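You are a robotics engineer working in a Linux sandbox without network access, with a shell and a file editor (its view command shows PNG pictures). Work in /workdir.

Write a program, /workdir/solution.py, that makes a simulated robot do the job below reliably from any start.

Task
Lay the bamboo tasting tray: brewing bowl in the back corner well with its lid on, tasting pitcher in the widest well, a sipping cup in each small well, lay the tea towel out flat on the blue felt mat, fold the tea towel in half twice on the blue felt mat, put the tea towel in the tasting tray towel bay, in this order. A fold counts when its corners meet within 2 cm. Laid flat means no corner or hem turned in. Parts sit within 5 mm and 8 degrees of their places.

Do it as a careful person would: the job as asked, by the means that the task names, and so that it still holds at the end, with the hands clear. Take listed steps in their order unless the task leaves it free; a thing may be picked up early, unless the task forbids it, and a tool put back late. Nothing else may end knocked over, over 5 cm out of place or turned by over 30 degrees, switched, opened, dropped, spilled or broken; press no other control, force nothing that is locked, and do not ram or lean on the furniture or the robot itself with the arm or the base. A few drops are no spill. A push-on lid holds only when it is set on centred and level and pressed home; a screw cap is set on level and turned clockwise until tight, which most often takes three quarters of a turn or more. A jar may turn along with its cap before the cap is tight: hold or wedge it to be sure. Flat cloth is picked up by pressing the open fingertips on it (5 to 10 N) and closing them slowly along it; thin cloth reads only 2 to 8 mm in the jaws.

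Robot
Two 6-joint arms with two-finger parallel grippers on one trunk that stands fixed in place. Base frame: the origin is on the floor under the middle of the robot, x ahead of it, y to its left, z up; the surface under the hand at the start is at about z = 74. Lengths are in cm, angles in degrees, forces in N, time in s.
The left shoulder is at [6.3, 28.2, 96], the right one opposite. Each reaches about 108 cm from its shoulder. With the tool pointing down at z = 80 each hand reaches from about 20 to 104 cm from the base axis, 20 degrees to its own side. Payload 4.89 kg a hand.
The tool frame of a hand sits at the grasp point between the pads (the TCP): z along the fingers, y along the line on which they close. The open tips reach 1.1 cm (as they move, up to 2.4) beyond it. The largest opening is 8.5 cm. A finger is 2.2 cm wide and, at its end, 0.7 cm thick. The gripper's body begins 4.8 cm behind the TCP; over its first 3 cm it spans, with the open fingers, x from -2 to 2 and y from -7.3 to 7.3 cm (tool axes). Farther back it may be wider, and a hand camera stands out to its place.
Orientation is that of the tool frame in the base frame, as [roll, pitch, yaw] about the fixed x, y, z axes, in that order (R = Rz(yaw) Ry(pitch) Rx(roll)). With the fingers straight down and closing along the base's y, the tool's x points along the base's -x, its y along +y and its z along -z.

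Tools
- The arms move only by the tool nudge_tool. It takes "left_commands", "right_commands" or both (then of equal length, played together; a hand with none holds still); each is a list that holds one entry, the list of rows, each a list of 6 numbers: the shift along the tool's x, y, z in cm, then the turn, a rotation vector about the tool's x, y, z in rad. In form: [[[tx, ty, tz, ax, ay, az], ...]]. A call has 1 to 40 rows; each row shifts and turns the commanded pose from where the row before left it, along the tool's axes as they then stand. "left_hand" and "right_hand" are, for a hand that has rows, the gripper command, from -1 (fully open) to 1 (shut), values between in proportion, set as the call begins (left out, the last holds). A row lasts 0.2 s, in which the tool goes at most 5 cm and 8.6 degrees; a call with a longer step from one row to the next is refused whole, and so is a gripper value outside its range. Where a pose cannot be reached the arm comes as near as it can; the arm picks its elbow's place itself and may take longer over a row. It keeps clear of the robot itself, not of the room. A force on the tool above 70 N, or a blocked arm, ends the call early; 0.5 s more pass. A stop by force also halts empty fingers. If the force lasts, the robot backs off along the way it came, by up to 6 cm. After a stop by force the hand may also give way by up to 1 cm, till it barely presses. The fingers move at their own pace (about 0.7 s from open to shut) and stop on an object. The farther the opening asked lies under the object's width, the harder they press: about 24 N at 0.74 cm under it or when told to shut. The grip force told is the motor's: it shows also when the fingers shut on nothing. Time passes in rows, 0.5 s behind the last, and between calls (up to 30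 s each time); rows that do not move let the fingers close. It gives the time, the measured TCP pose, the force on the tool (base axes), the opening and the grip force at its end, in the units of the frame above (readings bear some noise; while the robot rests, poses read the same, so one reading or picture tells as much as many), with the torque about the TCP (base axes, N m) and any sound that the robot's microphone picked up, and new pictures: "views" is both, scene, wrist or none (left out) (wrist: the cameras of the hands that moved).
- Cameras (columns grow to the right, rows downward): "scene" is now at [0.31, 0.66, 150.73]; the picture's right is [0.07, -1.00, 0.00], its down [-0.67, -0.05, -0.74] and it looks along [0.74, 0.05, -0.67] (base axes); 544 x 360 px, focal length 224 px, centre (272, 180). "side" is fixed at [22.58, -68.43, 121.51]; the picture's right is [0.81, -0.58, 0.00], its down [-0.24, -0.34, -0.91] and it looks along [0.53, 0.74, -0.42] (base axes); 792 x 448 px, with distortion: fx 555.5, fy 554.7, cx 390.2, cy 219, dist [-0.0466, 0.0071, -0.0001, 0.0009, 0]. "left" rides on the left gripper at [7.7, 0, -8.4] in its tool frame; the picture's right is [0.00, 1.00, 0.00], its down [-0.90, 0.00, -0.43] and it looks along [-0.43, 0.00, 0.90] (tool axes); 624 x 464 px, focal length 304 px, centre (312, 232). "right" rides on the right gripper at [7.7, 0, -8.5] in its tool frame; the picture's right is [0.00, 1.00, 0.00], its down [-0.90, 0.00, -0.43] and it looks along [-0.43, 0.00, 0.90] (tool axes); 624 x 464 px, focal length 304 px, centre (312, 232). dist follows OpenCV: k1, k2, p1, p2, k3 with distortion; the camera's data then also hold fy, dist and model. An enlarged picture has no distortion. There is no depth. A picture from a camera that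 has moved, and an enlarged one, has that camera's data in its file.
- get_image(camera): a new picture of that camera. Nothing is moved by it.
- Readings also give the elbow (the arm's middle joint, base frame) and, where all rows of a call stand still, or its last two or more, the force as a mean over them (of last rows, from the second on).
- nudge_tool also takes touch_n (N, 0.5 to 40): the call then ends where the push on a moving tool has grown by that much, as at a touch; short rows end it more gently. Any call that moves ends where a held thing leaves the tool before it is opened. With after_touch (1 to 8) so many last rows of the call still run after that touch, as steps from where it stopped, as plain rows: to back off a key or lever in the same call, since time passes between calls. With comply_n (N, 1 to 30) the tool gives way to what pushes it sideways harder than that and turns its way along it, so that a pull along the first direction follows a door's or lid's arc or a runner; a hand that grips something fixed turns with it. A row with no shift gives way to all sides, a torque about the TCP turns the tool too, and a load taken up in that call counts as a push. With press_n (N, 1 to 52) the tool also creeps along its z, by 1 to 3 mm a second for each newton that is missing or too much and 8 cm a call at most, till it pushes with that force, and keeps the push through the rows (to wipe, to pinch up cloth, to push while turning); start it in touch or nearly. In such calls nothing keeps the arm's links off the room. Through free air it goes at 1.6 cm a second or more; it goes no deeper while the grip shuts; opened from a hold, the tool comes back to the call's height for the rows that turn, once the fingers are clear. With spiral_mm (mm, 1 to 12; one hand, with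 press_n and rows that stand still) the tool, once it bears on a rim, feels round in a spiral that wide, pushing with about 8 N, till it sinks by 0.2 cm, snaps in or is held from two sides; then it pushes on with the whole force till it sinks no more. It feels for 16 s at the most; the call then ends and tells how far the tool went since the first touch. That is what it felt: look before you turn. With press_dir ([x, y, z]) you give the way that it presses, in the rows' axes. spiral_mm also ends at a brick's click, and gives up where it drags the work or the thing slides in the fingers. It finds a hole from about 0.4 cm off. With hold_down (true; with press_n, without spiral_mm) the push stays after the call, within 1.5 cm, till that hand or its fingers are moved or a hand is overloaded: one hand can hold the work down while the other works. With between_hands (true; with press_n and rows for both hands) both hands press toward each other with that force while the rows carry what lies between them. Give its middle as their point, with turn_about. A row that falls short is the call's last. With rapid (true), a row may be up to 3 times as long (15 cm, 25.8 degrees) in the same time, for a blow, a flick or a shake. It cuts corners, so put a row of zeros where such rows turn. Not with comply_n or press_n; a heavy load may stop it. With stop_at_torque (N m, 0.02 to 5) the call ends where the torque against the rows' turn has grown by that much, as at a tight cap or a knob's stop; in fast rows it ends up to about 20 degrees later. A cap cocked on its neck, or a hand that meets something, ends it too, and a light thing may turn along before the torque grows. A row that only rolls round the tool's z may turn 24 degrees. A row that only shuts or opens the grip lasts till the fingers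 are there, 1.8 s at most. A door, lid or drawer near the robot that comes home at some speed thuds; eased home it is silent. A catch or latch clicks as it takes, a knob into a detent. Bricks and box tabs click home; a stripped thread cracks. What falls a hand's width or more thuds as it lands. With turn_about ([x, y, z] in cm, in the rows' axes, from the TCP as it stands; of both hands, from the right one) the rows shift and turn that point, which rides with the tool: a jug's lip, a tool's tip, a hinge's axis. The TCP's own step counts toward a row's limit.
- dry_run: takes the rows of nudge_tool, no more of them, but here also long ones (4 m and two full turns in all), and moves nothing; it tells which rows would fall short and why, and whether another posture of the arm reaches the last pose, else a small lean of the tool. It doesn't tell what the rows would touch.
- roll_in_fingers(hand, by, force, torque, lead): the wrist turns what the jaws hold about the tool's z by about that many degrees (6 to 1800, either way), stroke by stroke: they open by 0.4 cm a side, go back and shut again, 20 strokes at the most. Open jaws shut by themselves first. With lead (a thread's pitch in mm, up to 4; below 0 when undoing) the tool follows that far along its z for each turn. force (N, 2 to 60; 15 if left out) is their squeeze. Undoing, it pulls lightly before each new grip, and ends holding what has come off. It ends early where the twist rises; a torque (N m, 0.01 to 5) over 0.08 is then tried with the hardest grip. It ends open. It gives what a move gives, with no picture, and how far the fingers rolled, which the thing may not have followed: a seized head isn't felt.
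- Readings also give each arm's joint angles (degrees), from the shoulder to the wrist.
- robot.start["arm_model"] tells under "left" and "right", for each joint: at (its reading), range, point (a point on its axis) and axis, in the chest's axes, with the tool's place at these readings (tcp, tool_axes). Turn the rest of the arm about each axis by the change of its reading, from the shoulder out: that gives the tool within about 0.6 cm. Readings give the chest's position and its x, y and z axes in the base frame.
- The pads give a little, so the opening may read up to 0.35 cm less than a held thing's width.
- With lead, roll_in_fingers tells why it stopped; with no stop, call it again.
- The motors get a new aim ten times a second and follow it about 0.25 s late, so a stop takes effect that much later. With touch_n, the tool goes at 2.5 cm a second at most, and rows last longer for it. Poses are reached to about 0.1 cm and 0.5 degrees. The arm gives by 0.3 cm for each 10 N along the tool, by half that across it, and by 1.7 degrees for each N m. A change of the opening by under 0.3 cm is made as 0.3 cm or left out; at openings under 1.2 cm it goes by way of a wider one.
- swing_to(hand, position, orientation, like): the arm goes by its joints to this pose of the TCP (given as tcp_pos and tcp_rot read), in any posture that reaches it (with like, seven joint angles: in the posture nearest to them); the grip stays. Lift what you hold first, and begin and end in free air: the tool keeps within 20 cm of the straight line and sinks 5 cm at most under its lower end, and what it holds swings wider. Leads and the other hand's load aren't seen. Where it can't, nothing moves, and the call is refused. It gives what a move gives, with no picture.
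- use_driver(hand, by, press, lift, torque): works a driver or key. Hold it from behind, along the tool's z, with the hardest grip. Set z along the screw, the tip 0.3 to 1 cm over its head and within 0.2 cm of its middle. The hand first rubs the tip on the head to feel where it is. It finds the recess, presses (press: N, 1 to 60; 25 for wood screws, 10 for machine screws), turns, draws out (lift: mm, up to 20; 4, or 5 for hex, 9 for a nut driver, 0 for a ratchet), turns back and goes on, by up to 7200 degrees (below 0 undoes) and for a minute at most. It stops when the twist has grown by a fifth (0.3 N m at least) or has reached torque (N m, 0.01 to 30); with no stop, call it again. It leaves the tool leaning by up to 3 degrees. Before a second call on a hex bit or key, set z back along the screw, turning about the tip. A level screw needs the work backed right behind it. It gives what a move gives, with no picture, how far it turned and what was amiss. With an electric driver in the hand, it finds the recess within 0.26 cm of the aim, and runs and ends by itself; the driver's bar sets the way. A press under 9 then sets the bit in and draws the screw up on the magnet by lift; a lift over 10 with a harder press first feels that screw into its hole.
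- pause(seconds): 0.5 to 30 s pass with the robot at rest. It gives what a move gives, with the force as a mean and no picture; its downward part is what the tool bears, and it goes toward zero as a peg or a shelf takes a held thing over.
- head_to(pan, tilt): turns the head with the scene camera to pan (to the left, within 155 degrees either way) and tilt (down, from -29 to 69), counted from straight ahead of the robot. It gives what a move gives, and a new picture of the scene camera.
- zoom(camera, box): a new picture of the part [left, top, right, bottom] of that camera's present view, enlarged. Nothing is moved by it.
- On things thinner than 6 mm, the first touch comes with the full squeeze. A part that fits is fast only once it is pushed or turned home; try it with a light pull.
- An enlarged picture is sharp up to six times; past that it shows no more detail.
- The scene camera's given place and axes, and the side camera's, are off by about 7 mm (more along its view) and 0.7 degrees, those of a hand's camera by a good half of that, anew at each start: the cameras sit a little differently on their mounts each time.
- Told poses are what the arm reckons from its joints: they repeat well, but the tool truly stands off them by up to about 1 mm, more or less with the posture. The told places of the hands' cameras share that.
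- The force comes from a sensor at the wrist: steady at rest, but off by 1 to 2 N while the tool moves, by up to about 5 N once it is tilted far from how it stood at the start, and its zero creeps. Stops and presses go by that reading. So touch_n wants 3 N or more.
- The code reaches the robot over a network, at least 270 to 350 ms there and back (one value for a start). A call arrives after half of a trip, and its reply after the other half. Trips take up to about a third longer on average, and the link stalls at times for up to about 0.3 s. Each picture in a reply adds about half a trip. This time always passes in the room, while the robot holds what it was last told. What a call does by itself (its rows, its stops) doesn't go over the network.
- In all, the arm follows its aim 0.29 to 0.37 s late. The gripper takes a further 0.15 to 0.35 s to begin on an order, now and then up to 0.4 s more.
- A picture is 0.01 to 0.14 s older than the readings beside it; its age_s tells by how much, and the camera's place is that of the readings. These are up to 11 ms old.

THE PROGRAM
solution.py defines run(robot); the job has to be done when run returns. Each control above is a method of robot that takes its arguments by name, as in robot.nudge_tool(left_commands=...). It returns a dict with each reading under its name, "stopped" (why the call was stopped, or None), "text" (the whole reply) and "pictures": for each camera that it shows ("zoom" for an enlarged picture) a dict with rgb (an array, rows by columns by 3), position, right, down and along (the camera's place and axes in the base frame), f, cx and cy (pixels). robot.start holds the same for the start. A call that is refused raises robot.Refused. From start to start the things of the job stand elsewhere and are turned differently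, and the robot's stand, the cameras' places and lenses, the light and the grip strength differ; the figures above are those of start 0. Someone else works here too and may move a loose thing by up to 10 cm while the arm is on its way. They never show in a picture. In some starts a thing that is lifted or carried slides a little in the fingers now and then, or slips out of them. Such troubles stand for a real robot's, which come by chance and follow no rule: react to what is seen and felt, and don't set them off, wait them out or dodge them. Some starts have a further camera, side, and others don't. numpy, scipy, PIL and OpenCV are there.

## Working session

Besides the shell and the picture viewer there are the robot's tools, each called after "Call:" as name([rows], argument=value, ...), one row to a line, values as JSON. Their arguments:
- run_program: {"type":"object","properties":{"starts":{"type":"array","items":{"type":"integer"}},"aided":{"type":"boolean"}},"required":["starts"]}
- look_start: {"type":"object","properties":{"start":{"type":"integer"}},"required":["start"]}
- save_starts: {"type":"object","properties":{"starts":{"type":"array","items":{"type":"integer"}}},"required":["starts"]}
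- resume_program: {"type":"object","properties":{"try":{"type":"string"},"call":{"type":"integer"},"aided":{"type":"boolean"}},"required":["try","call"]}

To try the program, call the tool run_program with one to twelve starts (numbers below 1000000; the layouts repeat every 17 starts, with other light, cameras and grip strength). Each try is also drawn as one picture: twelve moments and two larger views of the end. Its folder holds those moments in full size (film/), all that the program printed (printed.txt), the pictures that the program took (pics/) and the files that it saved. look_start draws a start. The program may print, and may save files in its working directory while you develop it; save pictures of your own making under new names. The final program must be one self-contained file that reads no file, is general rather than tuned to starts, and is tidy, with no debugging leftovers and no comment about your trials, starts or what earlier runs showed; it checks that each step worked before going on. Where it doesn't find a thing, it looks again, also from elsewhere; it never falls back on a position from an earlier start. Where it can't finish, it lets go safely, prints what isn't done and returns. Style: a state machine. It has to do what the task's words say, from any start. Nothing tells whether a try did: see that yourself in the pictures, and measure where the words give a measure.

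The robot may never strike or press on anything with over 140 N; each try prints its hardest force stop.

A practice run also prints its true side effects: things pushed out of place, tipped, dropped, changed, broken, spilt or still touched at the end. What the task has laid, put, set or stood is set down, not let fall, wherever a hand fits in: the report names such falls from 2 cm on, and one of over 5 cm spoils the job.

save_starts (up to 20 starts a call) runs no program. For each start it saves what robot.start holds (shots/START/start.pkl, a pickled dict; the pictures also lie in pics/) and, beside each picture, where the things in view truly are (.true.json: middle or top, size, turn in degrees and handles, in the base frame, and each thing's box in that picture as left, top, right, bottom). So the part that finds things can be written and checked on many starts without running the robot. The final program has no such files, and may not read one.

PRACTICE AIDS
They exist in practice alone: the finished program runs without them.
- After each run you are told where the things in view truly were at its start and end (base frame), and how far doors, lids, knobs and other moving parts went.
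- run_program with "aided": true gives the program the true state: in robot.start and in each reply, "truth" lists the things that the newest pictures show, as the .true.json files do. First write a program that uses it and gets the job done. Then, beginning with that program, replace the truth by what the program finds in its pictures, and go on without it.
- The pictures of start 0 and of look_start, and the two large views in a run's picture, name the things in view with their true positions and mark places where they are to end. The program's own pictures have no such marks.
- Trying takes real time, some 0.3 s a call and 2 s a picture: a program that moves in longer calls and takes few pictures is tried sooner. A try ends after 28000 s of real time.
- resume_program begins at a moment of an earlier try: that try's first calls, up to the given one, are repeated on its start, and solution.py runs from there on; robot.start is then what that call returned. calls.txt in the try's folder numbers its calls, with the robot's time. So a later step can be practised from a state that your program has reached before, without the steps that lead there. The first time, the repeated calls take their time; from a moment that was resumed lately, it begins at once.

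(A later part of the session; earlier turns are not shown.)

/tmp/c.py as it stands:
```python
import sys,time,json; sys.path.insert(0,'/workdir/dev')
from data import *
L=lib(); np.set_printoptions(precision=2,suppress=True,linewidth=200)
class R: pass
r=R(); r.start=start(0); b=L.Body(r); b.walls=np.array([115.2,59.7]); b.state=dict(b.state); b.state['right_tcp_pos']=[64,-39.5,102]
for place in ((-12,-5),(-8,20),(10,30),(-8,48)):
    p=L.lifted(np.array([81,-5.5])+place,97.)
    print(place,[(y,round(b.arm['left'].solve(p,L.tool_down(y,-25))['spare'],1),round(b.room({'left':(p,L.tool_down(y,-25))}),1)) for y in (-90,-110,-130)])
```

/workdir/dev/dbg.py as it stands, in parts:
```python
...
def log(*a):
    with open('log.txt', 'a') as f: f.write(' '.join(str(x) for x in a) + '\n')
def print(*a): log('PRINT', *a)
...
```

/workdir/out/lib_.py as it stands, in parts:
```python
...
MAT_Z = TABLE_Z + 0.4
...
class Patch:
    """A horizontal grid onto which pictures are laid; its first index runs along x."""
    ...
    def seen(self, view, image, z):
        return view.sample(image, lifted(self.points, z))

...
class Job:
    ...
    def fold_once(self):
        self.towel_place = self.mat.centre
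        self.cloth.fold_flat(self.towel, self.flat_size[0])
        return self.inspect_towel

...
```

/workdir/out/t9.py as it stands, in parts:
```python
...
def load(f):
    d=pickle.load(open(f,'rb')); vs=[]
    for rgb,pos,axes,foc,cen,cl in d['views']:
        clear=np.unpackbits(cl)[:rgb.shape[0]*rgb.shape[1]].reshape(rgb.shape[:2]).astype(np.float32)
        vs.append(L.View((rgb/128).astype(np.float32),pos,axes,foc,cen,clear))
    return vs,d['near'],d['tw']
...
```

```bash
cd /workdir && cat dev/h.py; echo ------; cat dev/x.py | head -80; echo -----; cat tools/exp.sh tools/s.py tools/c.py tools/sub.py
```

```text
# ---- harness
import traceback
R_={}
def own(): r=R_['r']; return np.array(r.tw['own_corners']) if r.tw else np.zeros((4,3))
def gaps():
    O=own(); return {f'{a}{b}':round(dist(O[a],O[b]),1) for a,b in combinations(range(4),2) if dist(O[a],O[b])<9}
_ti=Towel.__init__
def _ti2(s,views,near,z=CLOTH_Z): s.views=views; _ti(s,views,near,z)
Towel.__init__=_ti2
def snap(t,name,marks=()):
    r=R_['r']; P=Patch(t.centre,(20,22),0.1); ims=[P.seen(v,v.rgb,MAT_Z) for v in t.views]; cl=[P.seen(v,v.clear,MAT_Z)[...,None] for v in t.views]
    im=np.clip(255*sum(i*k for i,k in zip(ims,cl))/np.maximum(sum(cl),1e-3),0,255).astype(np.uint8)[::-1,::-1,::-1].copy()
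    def px(p): q=(np.asarray(p)[:2]-P.low)/P.step; return int(im.shape[1]-1-q[1]),int(im.shape[0]-1-q[0])
    for p in own(): cv2.circle(im,px(p),4,(0,255,255),1)
    for p in t.outline[::3]: im[min(max(px(p)[1],0),im.shape[0]-1),min(max(px(p)[0],0),im.shape[1]-1)]=255
    if r.tw: cv2.putText(im,'%d%% z%.1f g%.1f'%(100*r.tw['lies_open'],r.tw['top_z'],max(gaps().values(),default=0)),(5,im.shape[0]-8),0,.7,(0,255,255),2)
    cv2.imwrite('v_%03d_%s.png'%(r.n,name),im)
    pickle.dump(dict(views=[(np.clip(v.rgb*128,0,255).astype(np.uint8),v.position,v.axes,v.focal,v.centre,np.packbits(v.clear>.5)) for v in t.views],near=t.patch.points.mean((0,1)),tw=r.tw),open('d_%03d_%s.pkl'%(r.n,name),'wb'))
    log('LOOK',r.n,name,'area %.0f'%t.area,t.box.centre,round(t.box.yaw,1),t.box.size,'fill %.2f'%(t.area/t.box.size.prod()),t.whole,'max',max(gaps().values(),default=0),r.tw and r.tw['lies_open'],r.tw and r.tw['top_z'],gaps(),own().tolist())
def jaw(h,name):
    r=R_['r']; p=r.zoom(camera=h,box=[192,150,432,330])['pictures']['zoom']; cv2.imwrite('j_%03d_%s_%s.png'%(r.n,name,h[0]),p['rgb'][...,::-1])
def wrapm(cls,name,after):
    f=getattr(cls,name)
    def g(s,*a,**k):
        out=f(s,*a,**k); after(s,out,*a); return out
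    g.__name__=name; setattr(cls,name,g)
def _clamped(s,out,t,ov,n):
    b=own().tolist(); jaw('right','clamp'); log('CLAMP',[s.body.opening(h) for h in HANDS],np.round(list(ov.values()),2),'HELD',own().tolist(),s.tips('left'),s.tips('right'))
wrapm(Cloth,'clamp',_clamped)
def _over(s,out,t):
    if max(out.values())>0:
        j=R_['j']; L=j.lengths or dict(left=0,right=0)
        log('OVER',np.round(list(out.values()),2),'top',np.round([s.edge-t.extent(y)[0] for y in s.lanes(t).values()],2),'far',np.round([s.edge+L[h]-t.extent(y)[1] for h,y in s.lanes(t).items()],2),'true',[(round(58.5-p[0],1),round(p[2]-74,1),round(p[1])) for p in own().tolist() if p[0]<59.5])
        log('NOTE','o%.1f,%.1f'%tuple(out.values()))
wrapm(Cloth,'overhangs',_over)
wrapm(Spreading,'stretch',lambda s,o,t: log('SPAN',o,t))
wrapm(Cloth,'take',lambda s,o,t,P: log('TOOK',[(s.body.opening(h),s.body.squeeze(h)) for h in P]))
def _insp(s,out):
    snap(s.towel,getattr(out,'__name__','end'))
wrapm(Job,'inspect_towel',_insp)
SKIP_TRAY=False
class Dev(Job):
    def inspect_tray(self):
        if not SKIP_TRAY: return super().inspect_tray()
        self.survey(); self.tray_laid=True; return None if self.stage==STOWED else self.find_towel
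def run(robot):
    r=R_['r']=Spy(robot); R_['v']=which(robot)
    try: j=R_['j']=Dev(r); variant(R_['v'],j); j.run(); log('END',j.stage,dict(j.visits),r.last.get('time_s'))
    except Exception: log('CRASH',traceback.format_exc()[-900:])
def variant(v,j): pass
------
SKIP_TRAY=True
def pack(v): return (cv2.imencode('.jpg',np.clip(v.rgb*128,0,255).astype(np.uint8),[1,97,cv2.IMWRITE_JPEG_SAMPLING_FACTOR,cv2.IMWRITE_JPEG_SAMPLING_FACTOR_444])[1],v.position,v.axes,v.focal,v.centre,np.packbits(v.clear>.5))
def things_now():
    R_['r'].head_to(pan=15,tilt=45)
    return [t for t in R_['r'].last['truth'] if any(k in t['name'] for k in('bowl','pitcher','cup'))]
def drops(j,v):
    b=j.body; rng=np.random.default_rng(v+100); count=Counter(); tipped=0
    for k in range(10):
        b.park('right'); views=j.survey(); T=j.table
        if k:
            tr=things_now(); n=sum(t['tilt']>6 for t in tr); me=[t for t in tr if t['name']==dict(lid='brewing bowl lid').get(last.name,last.name)]
            log('DROP',last.name,'at',at,'kick',kick,[(t['centre'],t['tilt']) for t in me],'found',len(T.things))
            log('NOTE','%s:%s'%(last.name.split()[-1][:3],'/'.join(str(round(t['tilt'])) for t in me)))
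            if n>tipped or len(T.things)<5-n:
                pickle.dump(dict(views=[pack(x) for x in views],truth=tr,tray=(T.tray.centre,T.tray.yaw),mat=(j.mat.centre,j.mat.yaw,j.mat.size),found=[(t.kind.name,t.foot,t.score) for t in T.things]),open('t_%03d.pkl'%R_['r'].n,'wb'))
            tipped=n
        if k==9 or not T.things: break
        W={PITCHER:1,BOWL:1.2,CUP:1.6,LID:2.5}
        j.thing=th=min(T.things,key=lambda t:(count[t.kind]+1)*W[t.kind]+rng.random()*.5); count[th.kind]+=1; last=th.kind
        well=WELLS[{BOWL:0,LID:0,PITCHER:1,CUP:2+k%2}[th.kind]][1]
        j.target=j.goal(th.kind,well) if T.tray.outside(th.foot)>0 else T.free_spot(th); j.turn_by=None
        at,kick=None,0
        try:
            if j.take_thing()!=j.carry_thing: continue
            g=j.grip; foot=b.position('left')-g.pose(np.zeros(3))[0]
            rel=T.best_release(g,j.target,j.ignored(),None)[1]; path=T.carry_path(g,foot,rel,j.target,j.ignored())
            b.go({'left':path[:1]},step=1.2)
            P=[s['left'] for s in b.steps({'left':path[1:]},2.5)]; i=int(rng.integers(0,max(len(P)-2,1)))
            kick=int(rng.choice([0,10,20,30])); p,Rm=P[i]; K=turn(lifted(direction(rng.random()*360),0.),kick)
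            Q=[(p+kick*.03*UP,K@Rm) for p,Rm in P[i:i+3]]
            if not b.is_free({'left':P[:i]+Q}): Q=P[i:i+3]; kick=0
            b.go({'left':P[:i]+Q[:1]},step=2.5); at=(b.position('left')-g.pose(np.zeros(3))[0]).round(1)
            b.move({'left':Q[1:] or Q},step=1.5,opening=min(th.kind.grip_width+.9,8.5),settle=2)
        except Trouble as e: log('NOTE','T:'+str(e)[:25])
        j.grip=None; b.shift(['left'],8*UP); j.let_go()
    j.grip=None
def variant(v,j):
    def it(s):
        if s.stage==STOWED: s.tray_laid=True; return None
        s.fallback=s.inspect_tray
        if s.visits['inspect_tray']==1: drops(s,v)
        s.tray_laid=True; return s.find_towel
    it.__name__='inspect_tray'; Dev.inspect_tray=it
MOST_VISITS.update(spread_towel=5)
wrapm(Spreading,'shake_out',lambda s,o,t: log('NOTE','SHAKE'))
-----
#!/bin/bash
# exp.sh file... : all src, plus helpers and the experiment
cd /workdir; cat src/p*.py dev/dbg.py "$@" > solution.py; python3 -m py_compile solution.py && date
#!/usr/bin/env python3
"""one line per start: states with area/gap"""
import sys,re,glob
run=sys.argv[1]
for d in sorted(glob.glob(f'/workdir/runs/{run}_start*'),key=lambda d:int(d.split('start')[1])):
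    out=[]
    try: L=open(d+'/log.txt').read().split('\n')
    except OSError: L=['PRINT '+l for l in open(d+'/printed.txt').read().split('\n') if l]
    for l in L:
        l=l.replace('np.float64','')
        m=re.match(r'LOOK \d+ (\w+) area (\d+) \[.*?\] \S+ \[\s*([\d.]+)\s+([\d.]+)\s*\] fill (\S+) (\w+) max (\S+) (\S+) (\S+)',l)
        if m:
            st,a,sx,sy,fill,wh,g,op,tz=m.groups()
            if int(a) in range(270,292) and not out[1:]: continue
            out.append(f"{st[:6]}({a} z{tz[1:]})" if int(a)>500 else f"{st[:6]}({float(sx):.1f}x{float(sy):.1f} {fill[1:]} g{g})")
        elif l.startswith('VARIANT'): out.append('V'+l[8:])
        elif l.startswith('PRINT'): out.append('<'+l[6:70]+'>')
        elif l.startswith('CLAMP'): out.append('c'+l[6:l.index(']')+1].replace(' ',''))
        elif l.startswith('CRASH'): out.append('CRASH')
        elif l.startswith('NOTE'): out.append(l[5:])
    out=[o for i,o in enumerate(out) if i==0 or o!=out[i-1]]
    print(d.split('start')[1]+':',' '.join(out))
#!/usr/bin/env python3
"""true corners at each look: c.py RUN starts..."""
import re,glob,numpy as np,ast,sys
for s in sys.argv[2:]:
    print(s)
    for l in open(f'/workdir/runs/{sys.argv[1]}_start{s}/log.txt'):
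        l=l.replace('np.float64','')
        if l.startswith('LOOK') and 'area 2[78]' not in l:
            O=np.array(ast.literal_eval(l[l.rindex('[['):]))
            if O[0,1]!=-33.5: print('  ',l.split()[2][:8].ljust(8),str(O.tolist()).replace(' ',''))
        if l.startswith('OVER'): print('     ',l[:l.index('true')])
def sub(f,a,b):
    f='/workdir/'+f; s=open(f).read(); assert s.count(a)==1,(f,a[:60],s.count(a)); open(f,'w').write(s.replace(a,b))
def between(f,a,b,new):
    """replace from the start of a up to (not including) b"""
    f='/workdir/'+f; s=open(f).read(); assert s.count(a)==1,(f,a[:60],s.count(a)); i=s.index(a); j=s.index(b,i+len(a)) if b else len(s); open(f,'w').write(s[:i]+new+s[j:])
```

```bash
cd /workdir && cat dev/dbg.py | cut -c1-200; cat > out/t22.py <<'EOF'
import re,glob,ast,numpy as np,sys
for run in sys.argv[1:]:
  for d in sorted(glob.glob(f'/workdir/runs/{run}_start*'),key=lambda d:int(d.split('start')[1])):
    L=[l.replace('np.float64','') for l in open(d+'/log.txt')]
    v=[l[8:].strip() for l in L if l.startswith('VARIANT')]
    took=[i for i,l in enumerate(L) if l.startswith('TOOK')]
    if not took: continue
    i=took[0]; T=L[i][5:].strip()
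    sp=next((l.split()[1] for l in L[i:] if l.startswith('SPAN')),'')
    look=next((l for l in L[i:] if l.startswith('LOOK')),None)
    if look is None: continue
    O=np.array(ast.literal_eval(look[look.rindex('[['):]))
    D=lambda a,b: np.linalg.norm(O[a,:2]-O[b,:2])
    last=[l for l in L if l.startswith('LOOK')][-1]
    print(run,d.split('start')[1],v[:1],T[:40],'span',sp[:4],look.split()[2][:6],look.split()[4],'z3 %.1f z2 %.1f'%(O[3,2]-74.4,O[2,2]-74.4),'03 %.1f 12 %.1f 23 %.1f 01 %.1f'%(D(0,3),D(1,2),D(2,3),D(0,1)),'g',re.search(r'max (\S+)',last).group(1))
EOF
python3 out/t22.py 035 037 038 | cut -c1-200
```

```text
# ---- development helpers
import pickle, time, builtins, re
_T0 = time.time()
def log(*a):
    with open('log.txt', 'a') as f: f.write(' '.join(str(x) for x in a) + '\n')
def print(*a): log('PRINT', *a)
np.set_printoptions(precision=2, suppress=True, linewidth=200)
class Spy:
    def __init__(s, robot):
        s._r = robot; s.start = robot.start; s.Refused = robot.Refused; s.n = 0; s.truth = {}; s.tw = None; s.seen = {}; s._note(robot.start)
    def _note(s, r):
        for t in r.get('truth') or []:
            s.truth[t['name']] = t
            if 'centre' in t and t['name'] != 'tea towel':
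                old = s.seen.setdefault(t['name'], [])
                key = [*t['centre'], t.get('tilt', 0) / 10]
                if s.n and old and 'shirt' not in t['name'] and min(np.linalg.norm(np.array(o) - key) for o in old) > 0.25: log('      MOVED', t['name'], t['centre'], t['yaw'], t.get('tilt'))
                old.append(key)
            if t['name'] == 'tea towel':
                if s.tw is None or t['own_corners'] != s.tw['own_corners']: log('      tw', t['own_corners'], t['top_z'], t['lies_open'])
                s.tw = t
    def __getattr__(s, name):
        f = getattr(s._r, name)
        def g(**k):
            r = f(**k); s.n += 1; s.last = r
            if name == 'nudge_tool':
                hs = [h for h in ('left', 'right') if h + '_commands' in k]
                o = {a: b for a, b in k.items() if a in ('press_n', 'touch_n', 'spiral_mm')}
                log(f"  [{s.n} t={r['time_s']} {time.time()-_T0:.0f}s n={len(k[hs[0]+'_commands'][0])} {o or ''}]", *[f"{h[0]} {r[h+'_tcp_pos']} F{r[h+'_ft_force']} w={r[h+'_grip_width']} g={r[h+'_fin
                for l in r['text'].split('\n'):
                    if l.split(':')[0] not in r and not l.startswith('stopped'): log('      >', l[:200])
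            elif name == 'dry_run': log(f"  [{s.n} dry]", r['text'][:200])
            elif name != 'get_image': log(f"  [{s.n} {name}]")
            else: log(f"  [{s.n} pic {k['camera']}]")
            s._note(r)
            return r
        return g
def which(robot):
    return int(np.argmin(np.linalg.norm(np.array([[70.15, 30.19, 101.57], [63.51, 34.08, 103.96], [52.51, 30.75, 98.34], [56.02, 32.42, 102.75], [63.52, 26.09, 102.34], [67.89, 40.35, 104.45], [52.42,
035 0 ['0'] [(0.2, 24.0), (0.2, 23.8)] span 17.5 fold_o 783 z3 0.6 z2 0.1 03 29.5 12 29.2 23 24.4 01 27.5 g 1.7
035 1 ['20'] [(0.24, 21.0), (0.19, 20.8)] span 18.9 fold_o 784 z3 0.1 z2 0.1 03 29.3 12 29.4 23 25.6 01 27.6 g 1.1
035 2 ['35'] [(0.2, 35.6), (0.16, 35.9)] span 19.1 fold_o 792 z3 0.2 z2 0.1 03 28.5 12 29.1 23 26.9 01 27.5 g 0.8
035 3 ['0'] [(0.21, 31.0), (0.15, 30.7)] span 19.2 fold_o 796 z3 0.4 z2 0.1 03 29.1 12 29.2 23 26.2 01 27.5 g 1.4
035 4 ['20'] [(0.25, 23.8), (0.19, 24.4)] span 18.7 fold_o 785 z3 0.5 z2 0.1 03 29.1 12 29.3 23 25.3 01 27.6 g 0.9
035 5 ['35'] [(0.24, 31.1), (0.19, 31.2)] span 20.0 fold_o 791 z3 0.1 z2 0.1 03 27.4 12 28.9 23 26.4 01 27.4 g 1.3
035 6 ['0'] [(0.15, 42.8), (0.15, 42.8)] span 18.1 fold_o 781 z3 0.2 z2 0.1 03 28.8 12 29.3 23 25.5 01 27.5 g 1.7
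035 7 ['20'] [(0.2, 24.3), (0.2, 23.6)] span 19.2 fold_o 795 z3 0.3 z2 0.1 03 29.1 12 29.1 23 26.0 01 27.3 g 1.4
035 8 ['35'] [(0.25, 26.5), (0.14, 25.6)] span 18.6 fold_o 787 z3 0.1 z2 0.1 03 28.7 12 28.8 23 25.9 01 27.6 g 0.7
035 9 ['0'] [(0.21, 30.9), (0.16, 31.0)] span 18.1 spread 717 z3 1.0 z2 0.2 03 29.5 12 29.0 23 24.7 01 23.3 g 4.5
035 10 ['20'] [(0.21, 42.9), (0.15, 42.4)] span 19.3 fold_o 799 z3 0.3 z2 0.1 03 29.2 12 29.5 23 26.3 01 27.5 g 1.8
035 11 ['35'] [(0.23, 20.1), (0.2, 19.9)] span 19.9 fold_o 795 z3 0.1 z2 0.1 03 28.4 12 29.0 23 26.6 01 27.4 g 1.0
037 73 ['1'] [(0.19, 42.9), (0.16, 43.0)] span 20.0 spread 772 z3 0.2 z2 0.1 03 29.4 12 28.4 23 21.9 01 27.6 g 1.5
037 74 ['1'] [(0.15, 40.6), (0.15, 40.3)] span 18.5 fold_o 804 z3 0.7 z2 0.1 03 29.5 12 29.4 23 25.8 01 27.5 g 2.0
037 75 ['1'] [(0.19, 27.5), (0.19, 27.3)] span 19.4 fold_o 805 z3 0.2 z2 0.1 03 29.7 12 29.4 23 26.2 01 27.6 g 1.2
037 76 ['0'] [(0.2, 32.0), (0.16, 31.8)] span 19.1 fold_o 799 z3 0.3 z2 0.1 03 29.6 12 29.4 23 26.3 01 27.5 g 1.3
037 77 ['1'] [(0.2, 24.4), (0.2, 24.0)] span 19.3 fold_o 802 z3 0.2 z2 0.1 03 29.8 12 29.4 23 26.1 01 27.5 g 4.1
037 78 ['1'] [(0.2, 30.8), (0.17, 30.6)] span 18.6 spread 709 z3 0.1 z2 0.1 03 29.7 12 28.3 23 21.5 01 22.3 g 1.1
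037 79 ['2'] [(0.23, 21.7), (0.21, 22.2)] span 18.4 fold_o 788 z3 0.1 z2 0.1 03 28.6 12 29.4 23 25.1 01 27.0 g 7.3
037 80 ['0'] [(0.19, 24.7), (0.16, 24.8)] span 19.0 fold_o 802 z3 0.1 z2 0.1 03 29.7 12 29.5 23 26.4 01 27.4 g 1.2
037 81 ['2'] [(0.23, 31.9), (0.2, 31.6)] span 31.7 spread 382 z3 1.4 z2 0.3 03 26.7 12 23.5 23 24.5 01 22.1 g 2.8
037 82 ['1'] [(0.2, 35.7), (0.15, 35.7)] span 19.3 fold_o 799 z3 0.2 z2 0.1 03 29.6 12 29.6 23 26.5 01 27.5 g 4.1
037 83 ['1'] [(0.2, 39.2), (0.17, 39.8)] span 18.7 fold_o 785 z3 0.1 z2 0.1 03 29.3 12 29.5 23 25.1 01 27.5 g 1.5
037 84 ['2'] [(0.2, 29.5), (0.15, 29.6)] span 19.5 fold_o 806 z3 0.1 z2 0.1 03 29.7 12 29.4 23 26.7 01 27.2 g 0
038 85 [] [(0.17, 26.8), (0.17, 27.2)] span 18.9 fold_o 803 z3 0.6 z2 0.1 03 27.8 12 29.5 23 25.5 01 27.3 g 3.1
038 86 [] [(0.24, 35.9), (0.17, 35.6)] span 19.0 fold_o 797 z3 0.1 z2 0.1 03 28.7 12 29.4 23 26.1 01 27.6 g 0
038 87 [] [(0.21, 33.6), (0.16, 34.2)] span 19.3 fold_o 802 z3 0.9 z2 0.1 03 29.6 12 29.5 23 26.0 01 27.4 g 5.9
038 88 [] [(0.24, 24.3), (0.2, 23.9)] span 19.7 fold_o 796 z3 0.1 z2 0.1 03 28.3 12 29.4 23 26.0 01 27.6 g 1.1
038 89 [] [(0.24, 41.9), (0.17, 41.4)] span 19.0 fold_o 788 z3 0.1 z2 0.1 03 28.5 12 29.0 23 25.1 01 27.6 g 1.4
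038 90 [] [(0.2, 30.6), (0.15, 30.8)] span 19.3 fold_o 810 z3 0.2 z2 0.1 03 29.6 12 29.5 23 26.7 01 27.4 g 1.0
038 91 [] [(0.26, 30.8), (0.16, 30.6)] span 18.9 fold_o 790 z3 0.1 z2 0.1 03 28.8 12 29.3 23 25.4 01 27.6 g 1.2
038 92 [] [(0.2, 29.2), (0.2, 29.0)] span 18.5 fold_o 804 z3 0.1 z2 0.1 03 29.6 12 29.4 23 26.2 01 27.5 g 1.2
038 93 [] [(0.2, 37.0), (0.17, 36.7)] span 18.9 fold_o 800 z3 0.2 z2 0.1 03 29.7 12 29.5 23 26.6 01 27.5 g 4.4
038 94 [] [(0.25, 25.1), (0.22, 24.7)] span 20.0 fold_o 801 z3 0.1 z2 0.1 03 29.2 12 29.3 23 26.1 01 27.4 g 0.8
038 95 [] [(0.2, 36.7), (0.16, 36.5)] span 18.9 fold_o 802 z3 0.1 z2 0.1 03 29.5 12 29.5 23 26.4 01 27.5 g 0.8
038 96 [] [(0.17, 42.6), (0.17, 42.7)] span 19.2 spread 685 z3 0.1 z2 0.1 03 29.7 12 29.0 23 27.2 01 16.9 g 0
```

```bash
cd /workdir/out && cat t8.py | head -30; cat > t23.py <<'EOF'
import glob,sys
exec(open('t8.py').read().split("if __name__")[0]) if 0 else None
EOF
ls ../runs/038_start88 | head -30; ls ../runs/038_start88/pics | wc -l
```

```text
import sys,glob,pickle,numpy as np,time
sys.path.insert(0,'/workdir/dev'); sys.path.insert(0,'/workdir/out'); import data
from t9 import load,L
globals().update({k:v for k,v in vars(L).items() if not k.startswith('__')})
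np.set_printoptions(precision=1,suppress=True,linewidth=200)
class R: start=pickle.load(open('/workdir/shots/0/start.pkl','rb'))
b=Body(R); mat=Rect(np.array([81,-5.5]),0.,np.array([36.,35.])); b.walls=np.array([113.5,58])+WALL_GAP; c=Folding(b,mat,58.5)
def put(h,pose):
    b.state=dict(b.state); b.state[h+'_tcp_pos']=pose[0]; b.state[h+'_tcp_rot']=Rotation.from_matrix(pose[1]).as_euler('xyz',degrees=True)
def park(*hs):
    for h in hs: put(h,(np.array([64.,38*SIDE[h],102]),tool_down()))
b.park=park
calls.txt
d_303_spread_towel.pkl
d_330_fold_once.pkl
d_344_slide_strip.pkl
d_363_fold_again.pkl
d_396_push_square.pkl
d_407_push_square.pkl
d_418_stow_square.pkl
d_431_inspect_tray.pkl
film
film.png
j_369_clamp_r.png
j_424_clamp_r.png
log.txt
pics
printed.txt
solution.py
t_065.pkl
t_094.pkl
t_123.pkl
t_210.pkl
t_239.pkl
v_303_spread_towel.png
v_330_fold_once.png
v_344_slide_strip.png
v_363_fold_again.png
v_396_push_square.png
v_407_push_square.png
v_418_stow_square.png
v_431_inspect_tray.png
322
```

```bash
cd /workdir/out && cat > t23.py <<'EOF'
import glob,sys
exec(open('t8.py').read())
ims=[]
for spec in sys.argv[1:]:
    run,s=spec.split('/')
    f=sorted(glob.glob(f'../runs/{run}_start{s}/d_*fold_once.pkl'))[0]
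    views,near,tw=load(f); O=np.array(tw['own_corners'])
    row=[]
    P=Patch(((O[2,0]+O[3,0])/2+2,(O[2,1]+O[3,1])/2),(5,16),0.04)
    for v in views[:2]:
        im=np.clip(255*1.3*P.seen(v,v.rgb,MAT_Z+.1),0,255).astype(np.uint8)[::-1,::-1,::-1].copy()
        for p in O[2:]:
            q=(p[:2]-P.low)/P.step; cv2.circle(im,(int(im.shape[1]-1-q[1]),int(im.shape[0]-1-q[0])),4,(0,255,255),1)
        row.append(im)
    cv2.putText(row[0],spec,(5,20),0,.7,(0,255,255),2)
    ims.append(np.hstack(row))
cv2.imwrite('m.png',np.vstack(ims))
EOF
python3 t23.py 038/85 038/87 038/88 038/89 038/90 037/74
```

```text
(no output)
```

View /workdir/out/m.png

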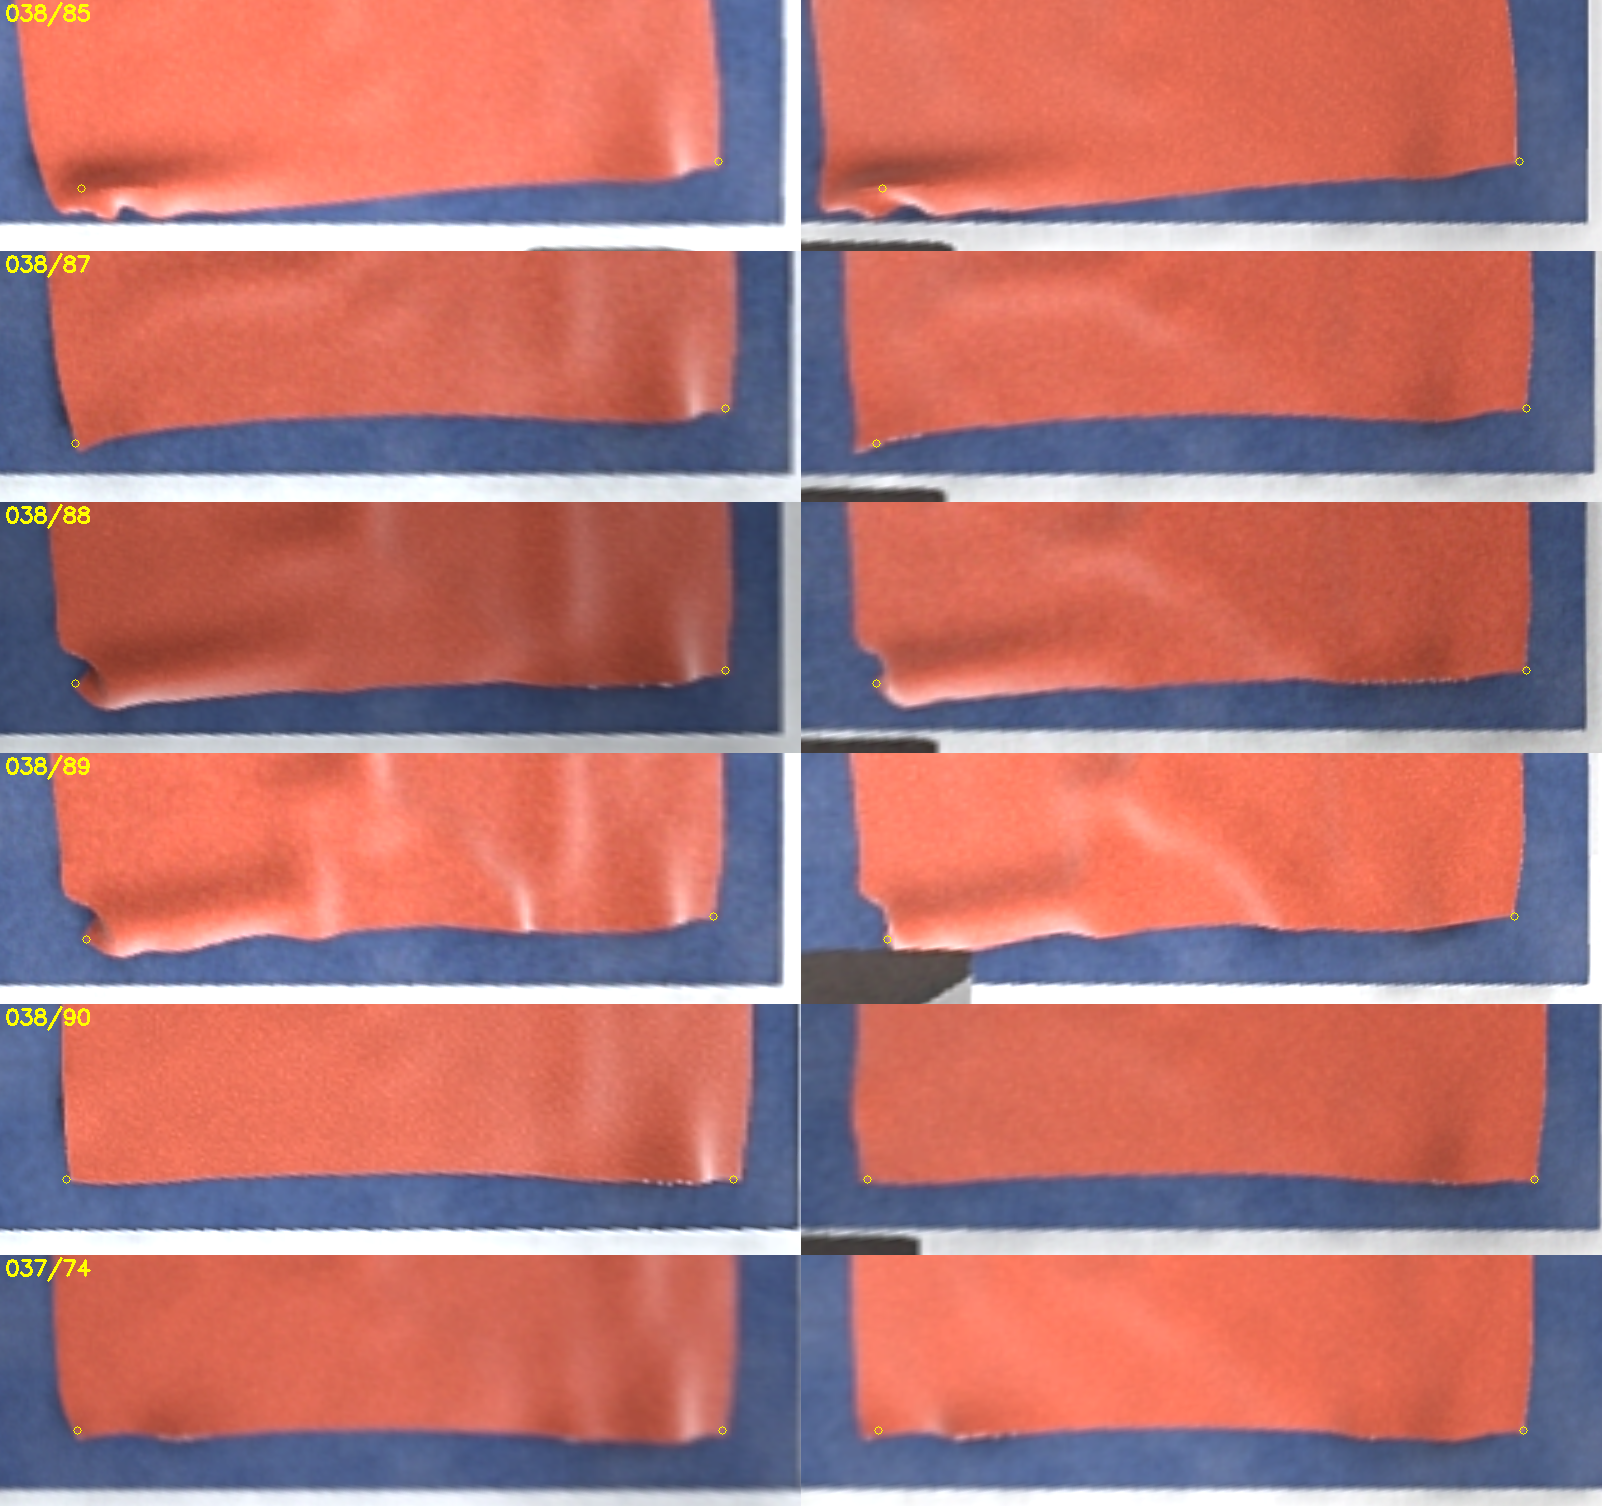

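```bash
cd /workdir && grep -n "LAY_LEAN\|lay_lean" -A1 runs/035_start1/solution.py | cut -c1-220; tail -30 runs/035_start1/solution.py | cut -c1-220; grep -n "TOOK" -B8 -A22 runs/038_start88/log.txt | sed -n 1,34p | cut -c1-210
```

```text
1195:HANG_HEIGHT, LAY_LEAN = 31.0, 0.0
1196-# Turning the towel over leaves its creases standing up, so a hem is rather taken the other way round.
--
1212:                ((22, HANG_HEIGHT, 0), (22, 29, 0), (17, 23, 0), (-10.5, 5, 0), (-14.2, 1.4, LAY_LEAN))]
1213-
--
1789:    global LAY_LEAN
1790:    LAY_LEAN=(0,20,35)[v%3]; log('VARIANT',LAY_LEAN)
1791-    def spread(s,towel,pinches,turns):
    snap(s.towel,getattr(out,'__name__','end'))
wrapm(Job,'inspect_towel',_insp)
SKIP_TRAY=False
class Dev(Job):
    def inspect_tray(self):
        if not SKIP_TRAY: return super().inspect_tray()
        self.survey(); self.progress,self.fallback=TRAY_LAID,self.inspect_towel; return self.find_towel
def run(robot):
    r=R_['r']=Spy(robot); R_['v']=which(robot)
    try: j=R_['j']=Dev(r); variant(R_['v'],j); j.run(); log('END',j.progress,dict(j.visits),r.last.get('time_s'))
    except Exception: log('CRASH',traceback.format_exc()[-900:])
def variant(v,j): pass
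SKIP_TRAY=True
MOST_VISITS.update(spread_towel=3,slide_strip=3,fold_again=3,push_square=3,stow_square=3)
def shape(n):
    R_['j'].body.look('right'); O=own(); tw=R_['r'].tw
    log('NOTE','%s[%.1f %.1f %.1f z%.1f %.1f top%.1f %d]'%(n,dist(O[3,:2],O[0,:2]),dist(O[2,:2],O[1,:2]),dist(O[3,:2],O[2,:2]),O[3,2]-74.5,O[2,2]-74.5,tw['top_z']-74.5,100*tw['lies_open']))
def variant(v,j):
    global LAY_LEAN
    LAY_LEAN=(0,20,35)[v%3]; log('VARIANT',LAY_LEAN)
    def spread(s,towel,pinches,turns):
        s.take(towel,pinches); s.carry(s.lift_stations(pinches,turns),step=2.5)
        st=s.lay_stations(s.stretch(turns),turns); s.carry(st[:1],settle=10); s.carry(st[1:])
        pts={h:s.tips(h)[:2]+(0.0,0) for h in HANDS}; log('PTS',pts)
        s.release(HANDS,5.5); shape('rel'); 
        if v<6:
            s.body.travel_both(s.facing({h:p+(-9,0) for h,p in pts.items()},6,-45),opening=8.5)
            for h in HANDS: cv2.imwrite('j_rel_%s.png'%h,(s.body.look(h).rgb[...,::-1]*255).clip(0,255))
        s.pat(pts); shape('pat')
    Spreading.spread=spread
359-  [308 t=679.3 1465s n=4 {'press_n': 7.0}] l [67.71, -23.64, 76.62] F[2.5, 0.8, 7.0] w=3.67 g=0.8 r [72.76, -41.05, 76.44] F[-0.8, 1.5, 7.7] w=3.72 g=1.3 
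360-      tw [[80.0, -33.5, 74.1], [85.6, -37.3, 74.2], [72.5, -39.5, 74.1], [66.9, -22.1, 74.6]] 78.2 0.37
361-  [309 t=681.0 1473s n=4 {'press_n': 7.0}] l [67.73, -23.64, 76.62] F[2.3, 0.4, 6.5] w=3.67 g=0.7 r [72.76, -41.06, 76.46] F[-0.5, 0.9, 6.4] w=3.67 g=0.5 
362-      tw [[80.0, -33.5, 74.1], [85.6, -37.3, 74.2], [72.6, -39.5, 74.1], [66.9, -22.1, 74.6]] 78.2 0.37
363-  [310 t=682.9 1485s n=2 {'press_n': 7.0}] l [67.77, -23.72, 76.89] F[4.4, -2.8, 7.7] w=0.24 g=24.2 r [72.77, -41.15, 76.6] F[-0.8, 0.5, 6.7] w=0.2 g=23.6 
364-      tw [[80.0, -33.6, 74.1], [85.6, -37.3, 74.2], [72.0, -40.3, 74.0], [68.0, -22.6, 75.3]] 78.2 0.36
365-  [311 t=684.2 1493s n=2 ] l [67.55, -23.67, 76.96] F[0.9, -0.3, -0.2] w=0.24 g=24.3 r [72.69, -41.12, 76.81] F[0.2, 0.4, -0.2] w=0.2 g=23.9 
366-      tw [[80.0, -33.6, 74.1], [85.6, -37.3, 74.2], [72.1, -40.4, 74.1], [67.8, -22.6, 75.3]] 78.2 0.36
367:TOOK [(0.24, 24.3), (0.2, 23.9)]
368-  [312 t=690.3 1522s n=21 ] l [80.76, 3.37, 107.64] F[1.3, 0.2, -1.0] w=0.24 g=23.7 r [80.84, -14.16, 107.65] F[0.5, -0.2, -0.3] w=0.15 g=23.6 
369-      tw [[80.7, 6.6, 78.8], [83.9, -16.7, 77.3], [77.7, -16.1, 104.2], [80.9, 4.4, 106.0]] 106.6 0.13
370-  [313 t=691.9 1527s n=3 ] l [80.76, 3.37, 107.64] F[1.4, 0.6, -0.8] w=0.24 g=23.8 r [80.83, -14.15, 107.64] F[1.0, -0.2, -0.1] w=0.15 g=23.9 
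371-      tw [[80.4, 6.6, 78.8], [83.1, -16.8, 77.2], [77.7, -16.1, 104.2], [80.9, 4.4, 106.0]] 106.6 0.14
372-  [314 t=693.3 1533s n=2 ] l [80.72, 3.82, 107.72] F[1.0, 0.7, -0.3] w=0.24 g=24.0 r [80.94, -14.69, 107.85] F[0.4, 0.7, 0.1] w=0.15 g=24.0 
373-      tw [[80.3, 6.6, 78.8], [84.0, -17.4, 77.5], [77.8, -16.6, 104.4], [80.8, 4.9, 106.1]] 106.8 0.12
374-  [315 t=694.9 1538s n=3 ] l [80.74, 3.8, 107.75] F[1.2, 0.2, -0.4] w=0.24 g=23.6 r [80.95, -14.68, 107.85] F[0.6, 0.7, -0.1] w=0.15 g=23.7 
375-      tw [[80.3, 6.6, 78.8], [83.8, -17.4, 77.4], [77.8, -16.5, 104.5], [80.8, 4.9, 106.1]] 106.8 0.12
376-  [316 t=696.2 1542s n=2 ] l [80.84, 4.3, 107.75] F[0.5, 0.2, -0.8] w=0.24 g=23.7 r [80.85, -15.18, 107.74] F[0.5, 0.7, -0.1] w=0.15 g=23.1 
377-      tw [[79.9, 6.7, 78.8], [83.0, -17.8, 77.3], [77.7, -17.0, 104.4], [80.9, 5.4, 106.1]] 106.7 0.1
378-  [317 t=697.8 1547s n=3 ] l [80.84, 4.3, 107.75] F[0.5, 0.5, -0.9] w=0.24 g=24.1 r [80.85, -15.18, 107.74] F[0.6, 0.6, 0.1] w=0.15 g=23.8 
379-      tw [[80.0, 6.7, 78.8], [83.3, -17.8, 77.3], [77.7, -17.0, 104.4], [80.9, 5.4, 106.1]] 106.7 0.1
380-  [318 t=699.3 1552s n=2 ] l [80.83, 4.77, 107.83] F[0.6, -0.6, -0.3] w=0.24 g=24.1 r [80.83, -15.7, 107.77] F[0.8, 1.4, 0.0] w=0.15 g=23.8 
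381-      tw [[79.5, 6.7, 78.8], [82.5, -18.0, 77.2], [77.7, -17.6, 104.4], [80.9, 5.9, 106.2]] 106.7 0.08
382-  [319 t=700.8 1557s n=3 ] l [80.83, 4.77, 107.82] F[0.4, -0.7, -0.3] w=0.24 g=24.0 r [80.84, -15.71, 107.78] F[0.8, 1.6, -0.2] w=0.15 g=23.7 
383-      tw [[79.5, 6.6, 78.8], [82.6, -17.9, 77.2], [77.6, -17.6, 104.5], [80.9, 5.9, 106.2]] 106.7 0.09
384-SPAN 19.77763827937524 {'left': 180, 'right': 0}
385-  [320 t=705.8 1584s n=20 ] l [101.22, 5.11, 107.04] F[0.6, -0.3, 0.2] w=0.24 g=24.0 r [101.56, -15.6, 107.26] F[0.1, 1.9, -1.1] w=0.15 g=23.8 
386-      tw [[103.1, 6.8, 78.9], [105.8, -18.2, 77.3], [100.6, -18.2, 105.3], [102.5, 5.8, 105.6]] 106.4 0.11
387-  [321 t=712.2 1618s n=27 ] l [67.56, 4.17, 78.1] F[0.5, 0.3, -0.9] w=0.24 g=23.5 r [67.51, -15.41, 77.95] F[0.5, -0.4, 0.8] w=0.15 g=23.5 
388-      tw [[93.2, 8.2, 74.5], [94.9, -19.3, 74.5], [65.9, -20.6, 75.8], [67.0, 5.3, 76.6]] 76.9 0.95
389-  [322 t=714.5 1626s n=2 ] l [67.57, 4.19, 78.08] F[1.5, -0.1, -0.9] w=5.47 g=0.1 r [67.51, -15.41, 77.95] F[0.6, -0.4, 1.0] w=5.53 g=0.0 
--
403-  [332 pic left]
404-  [333 pic right]
```

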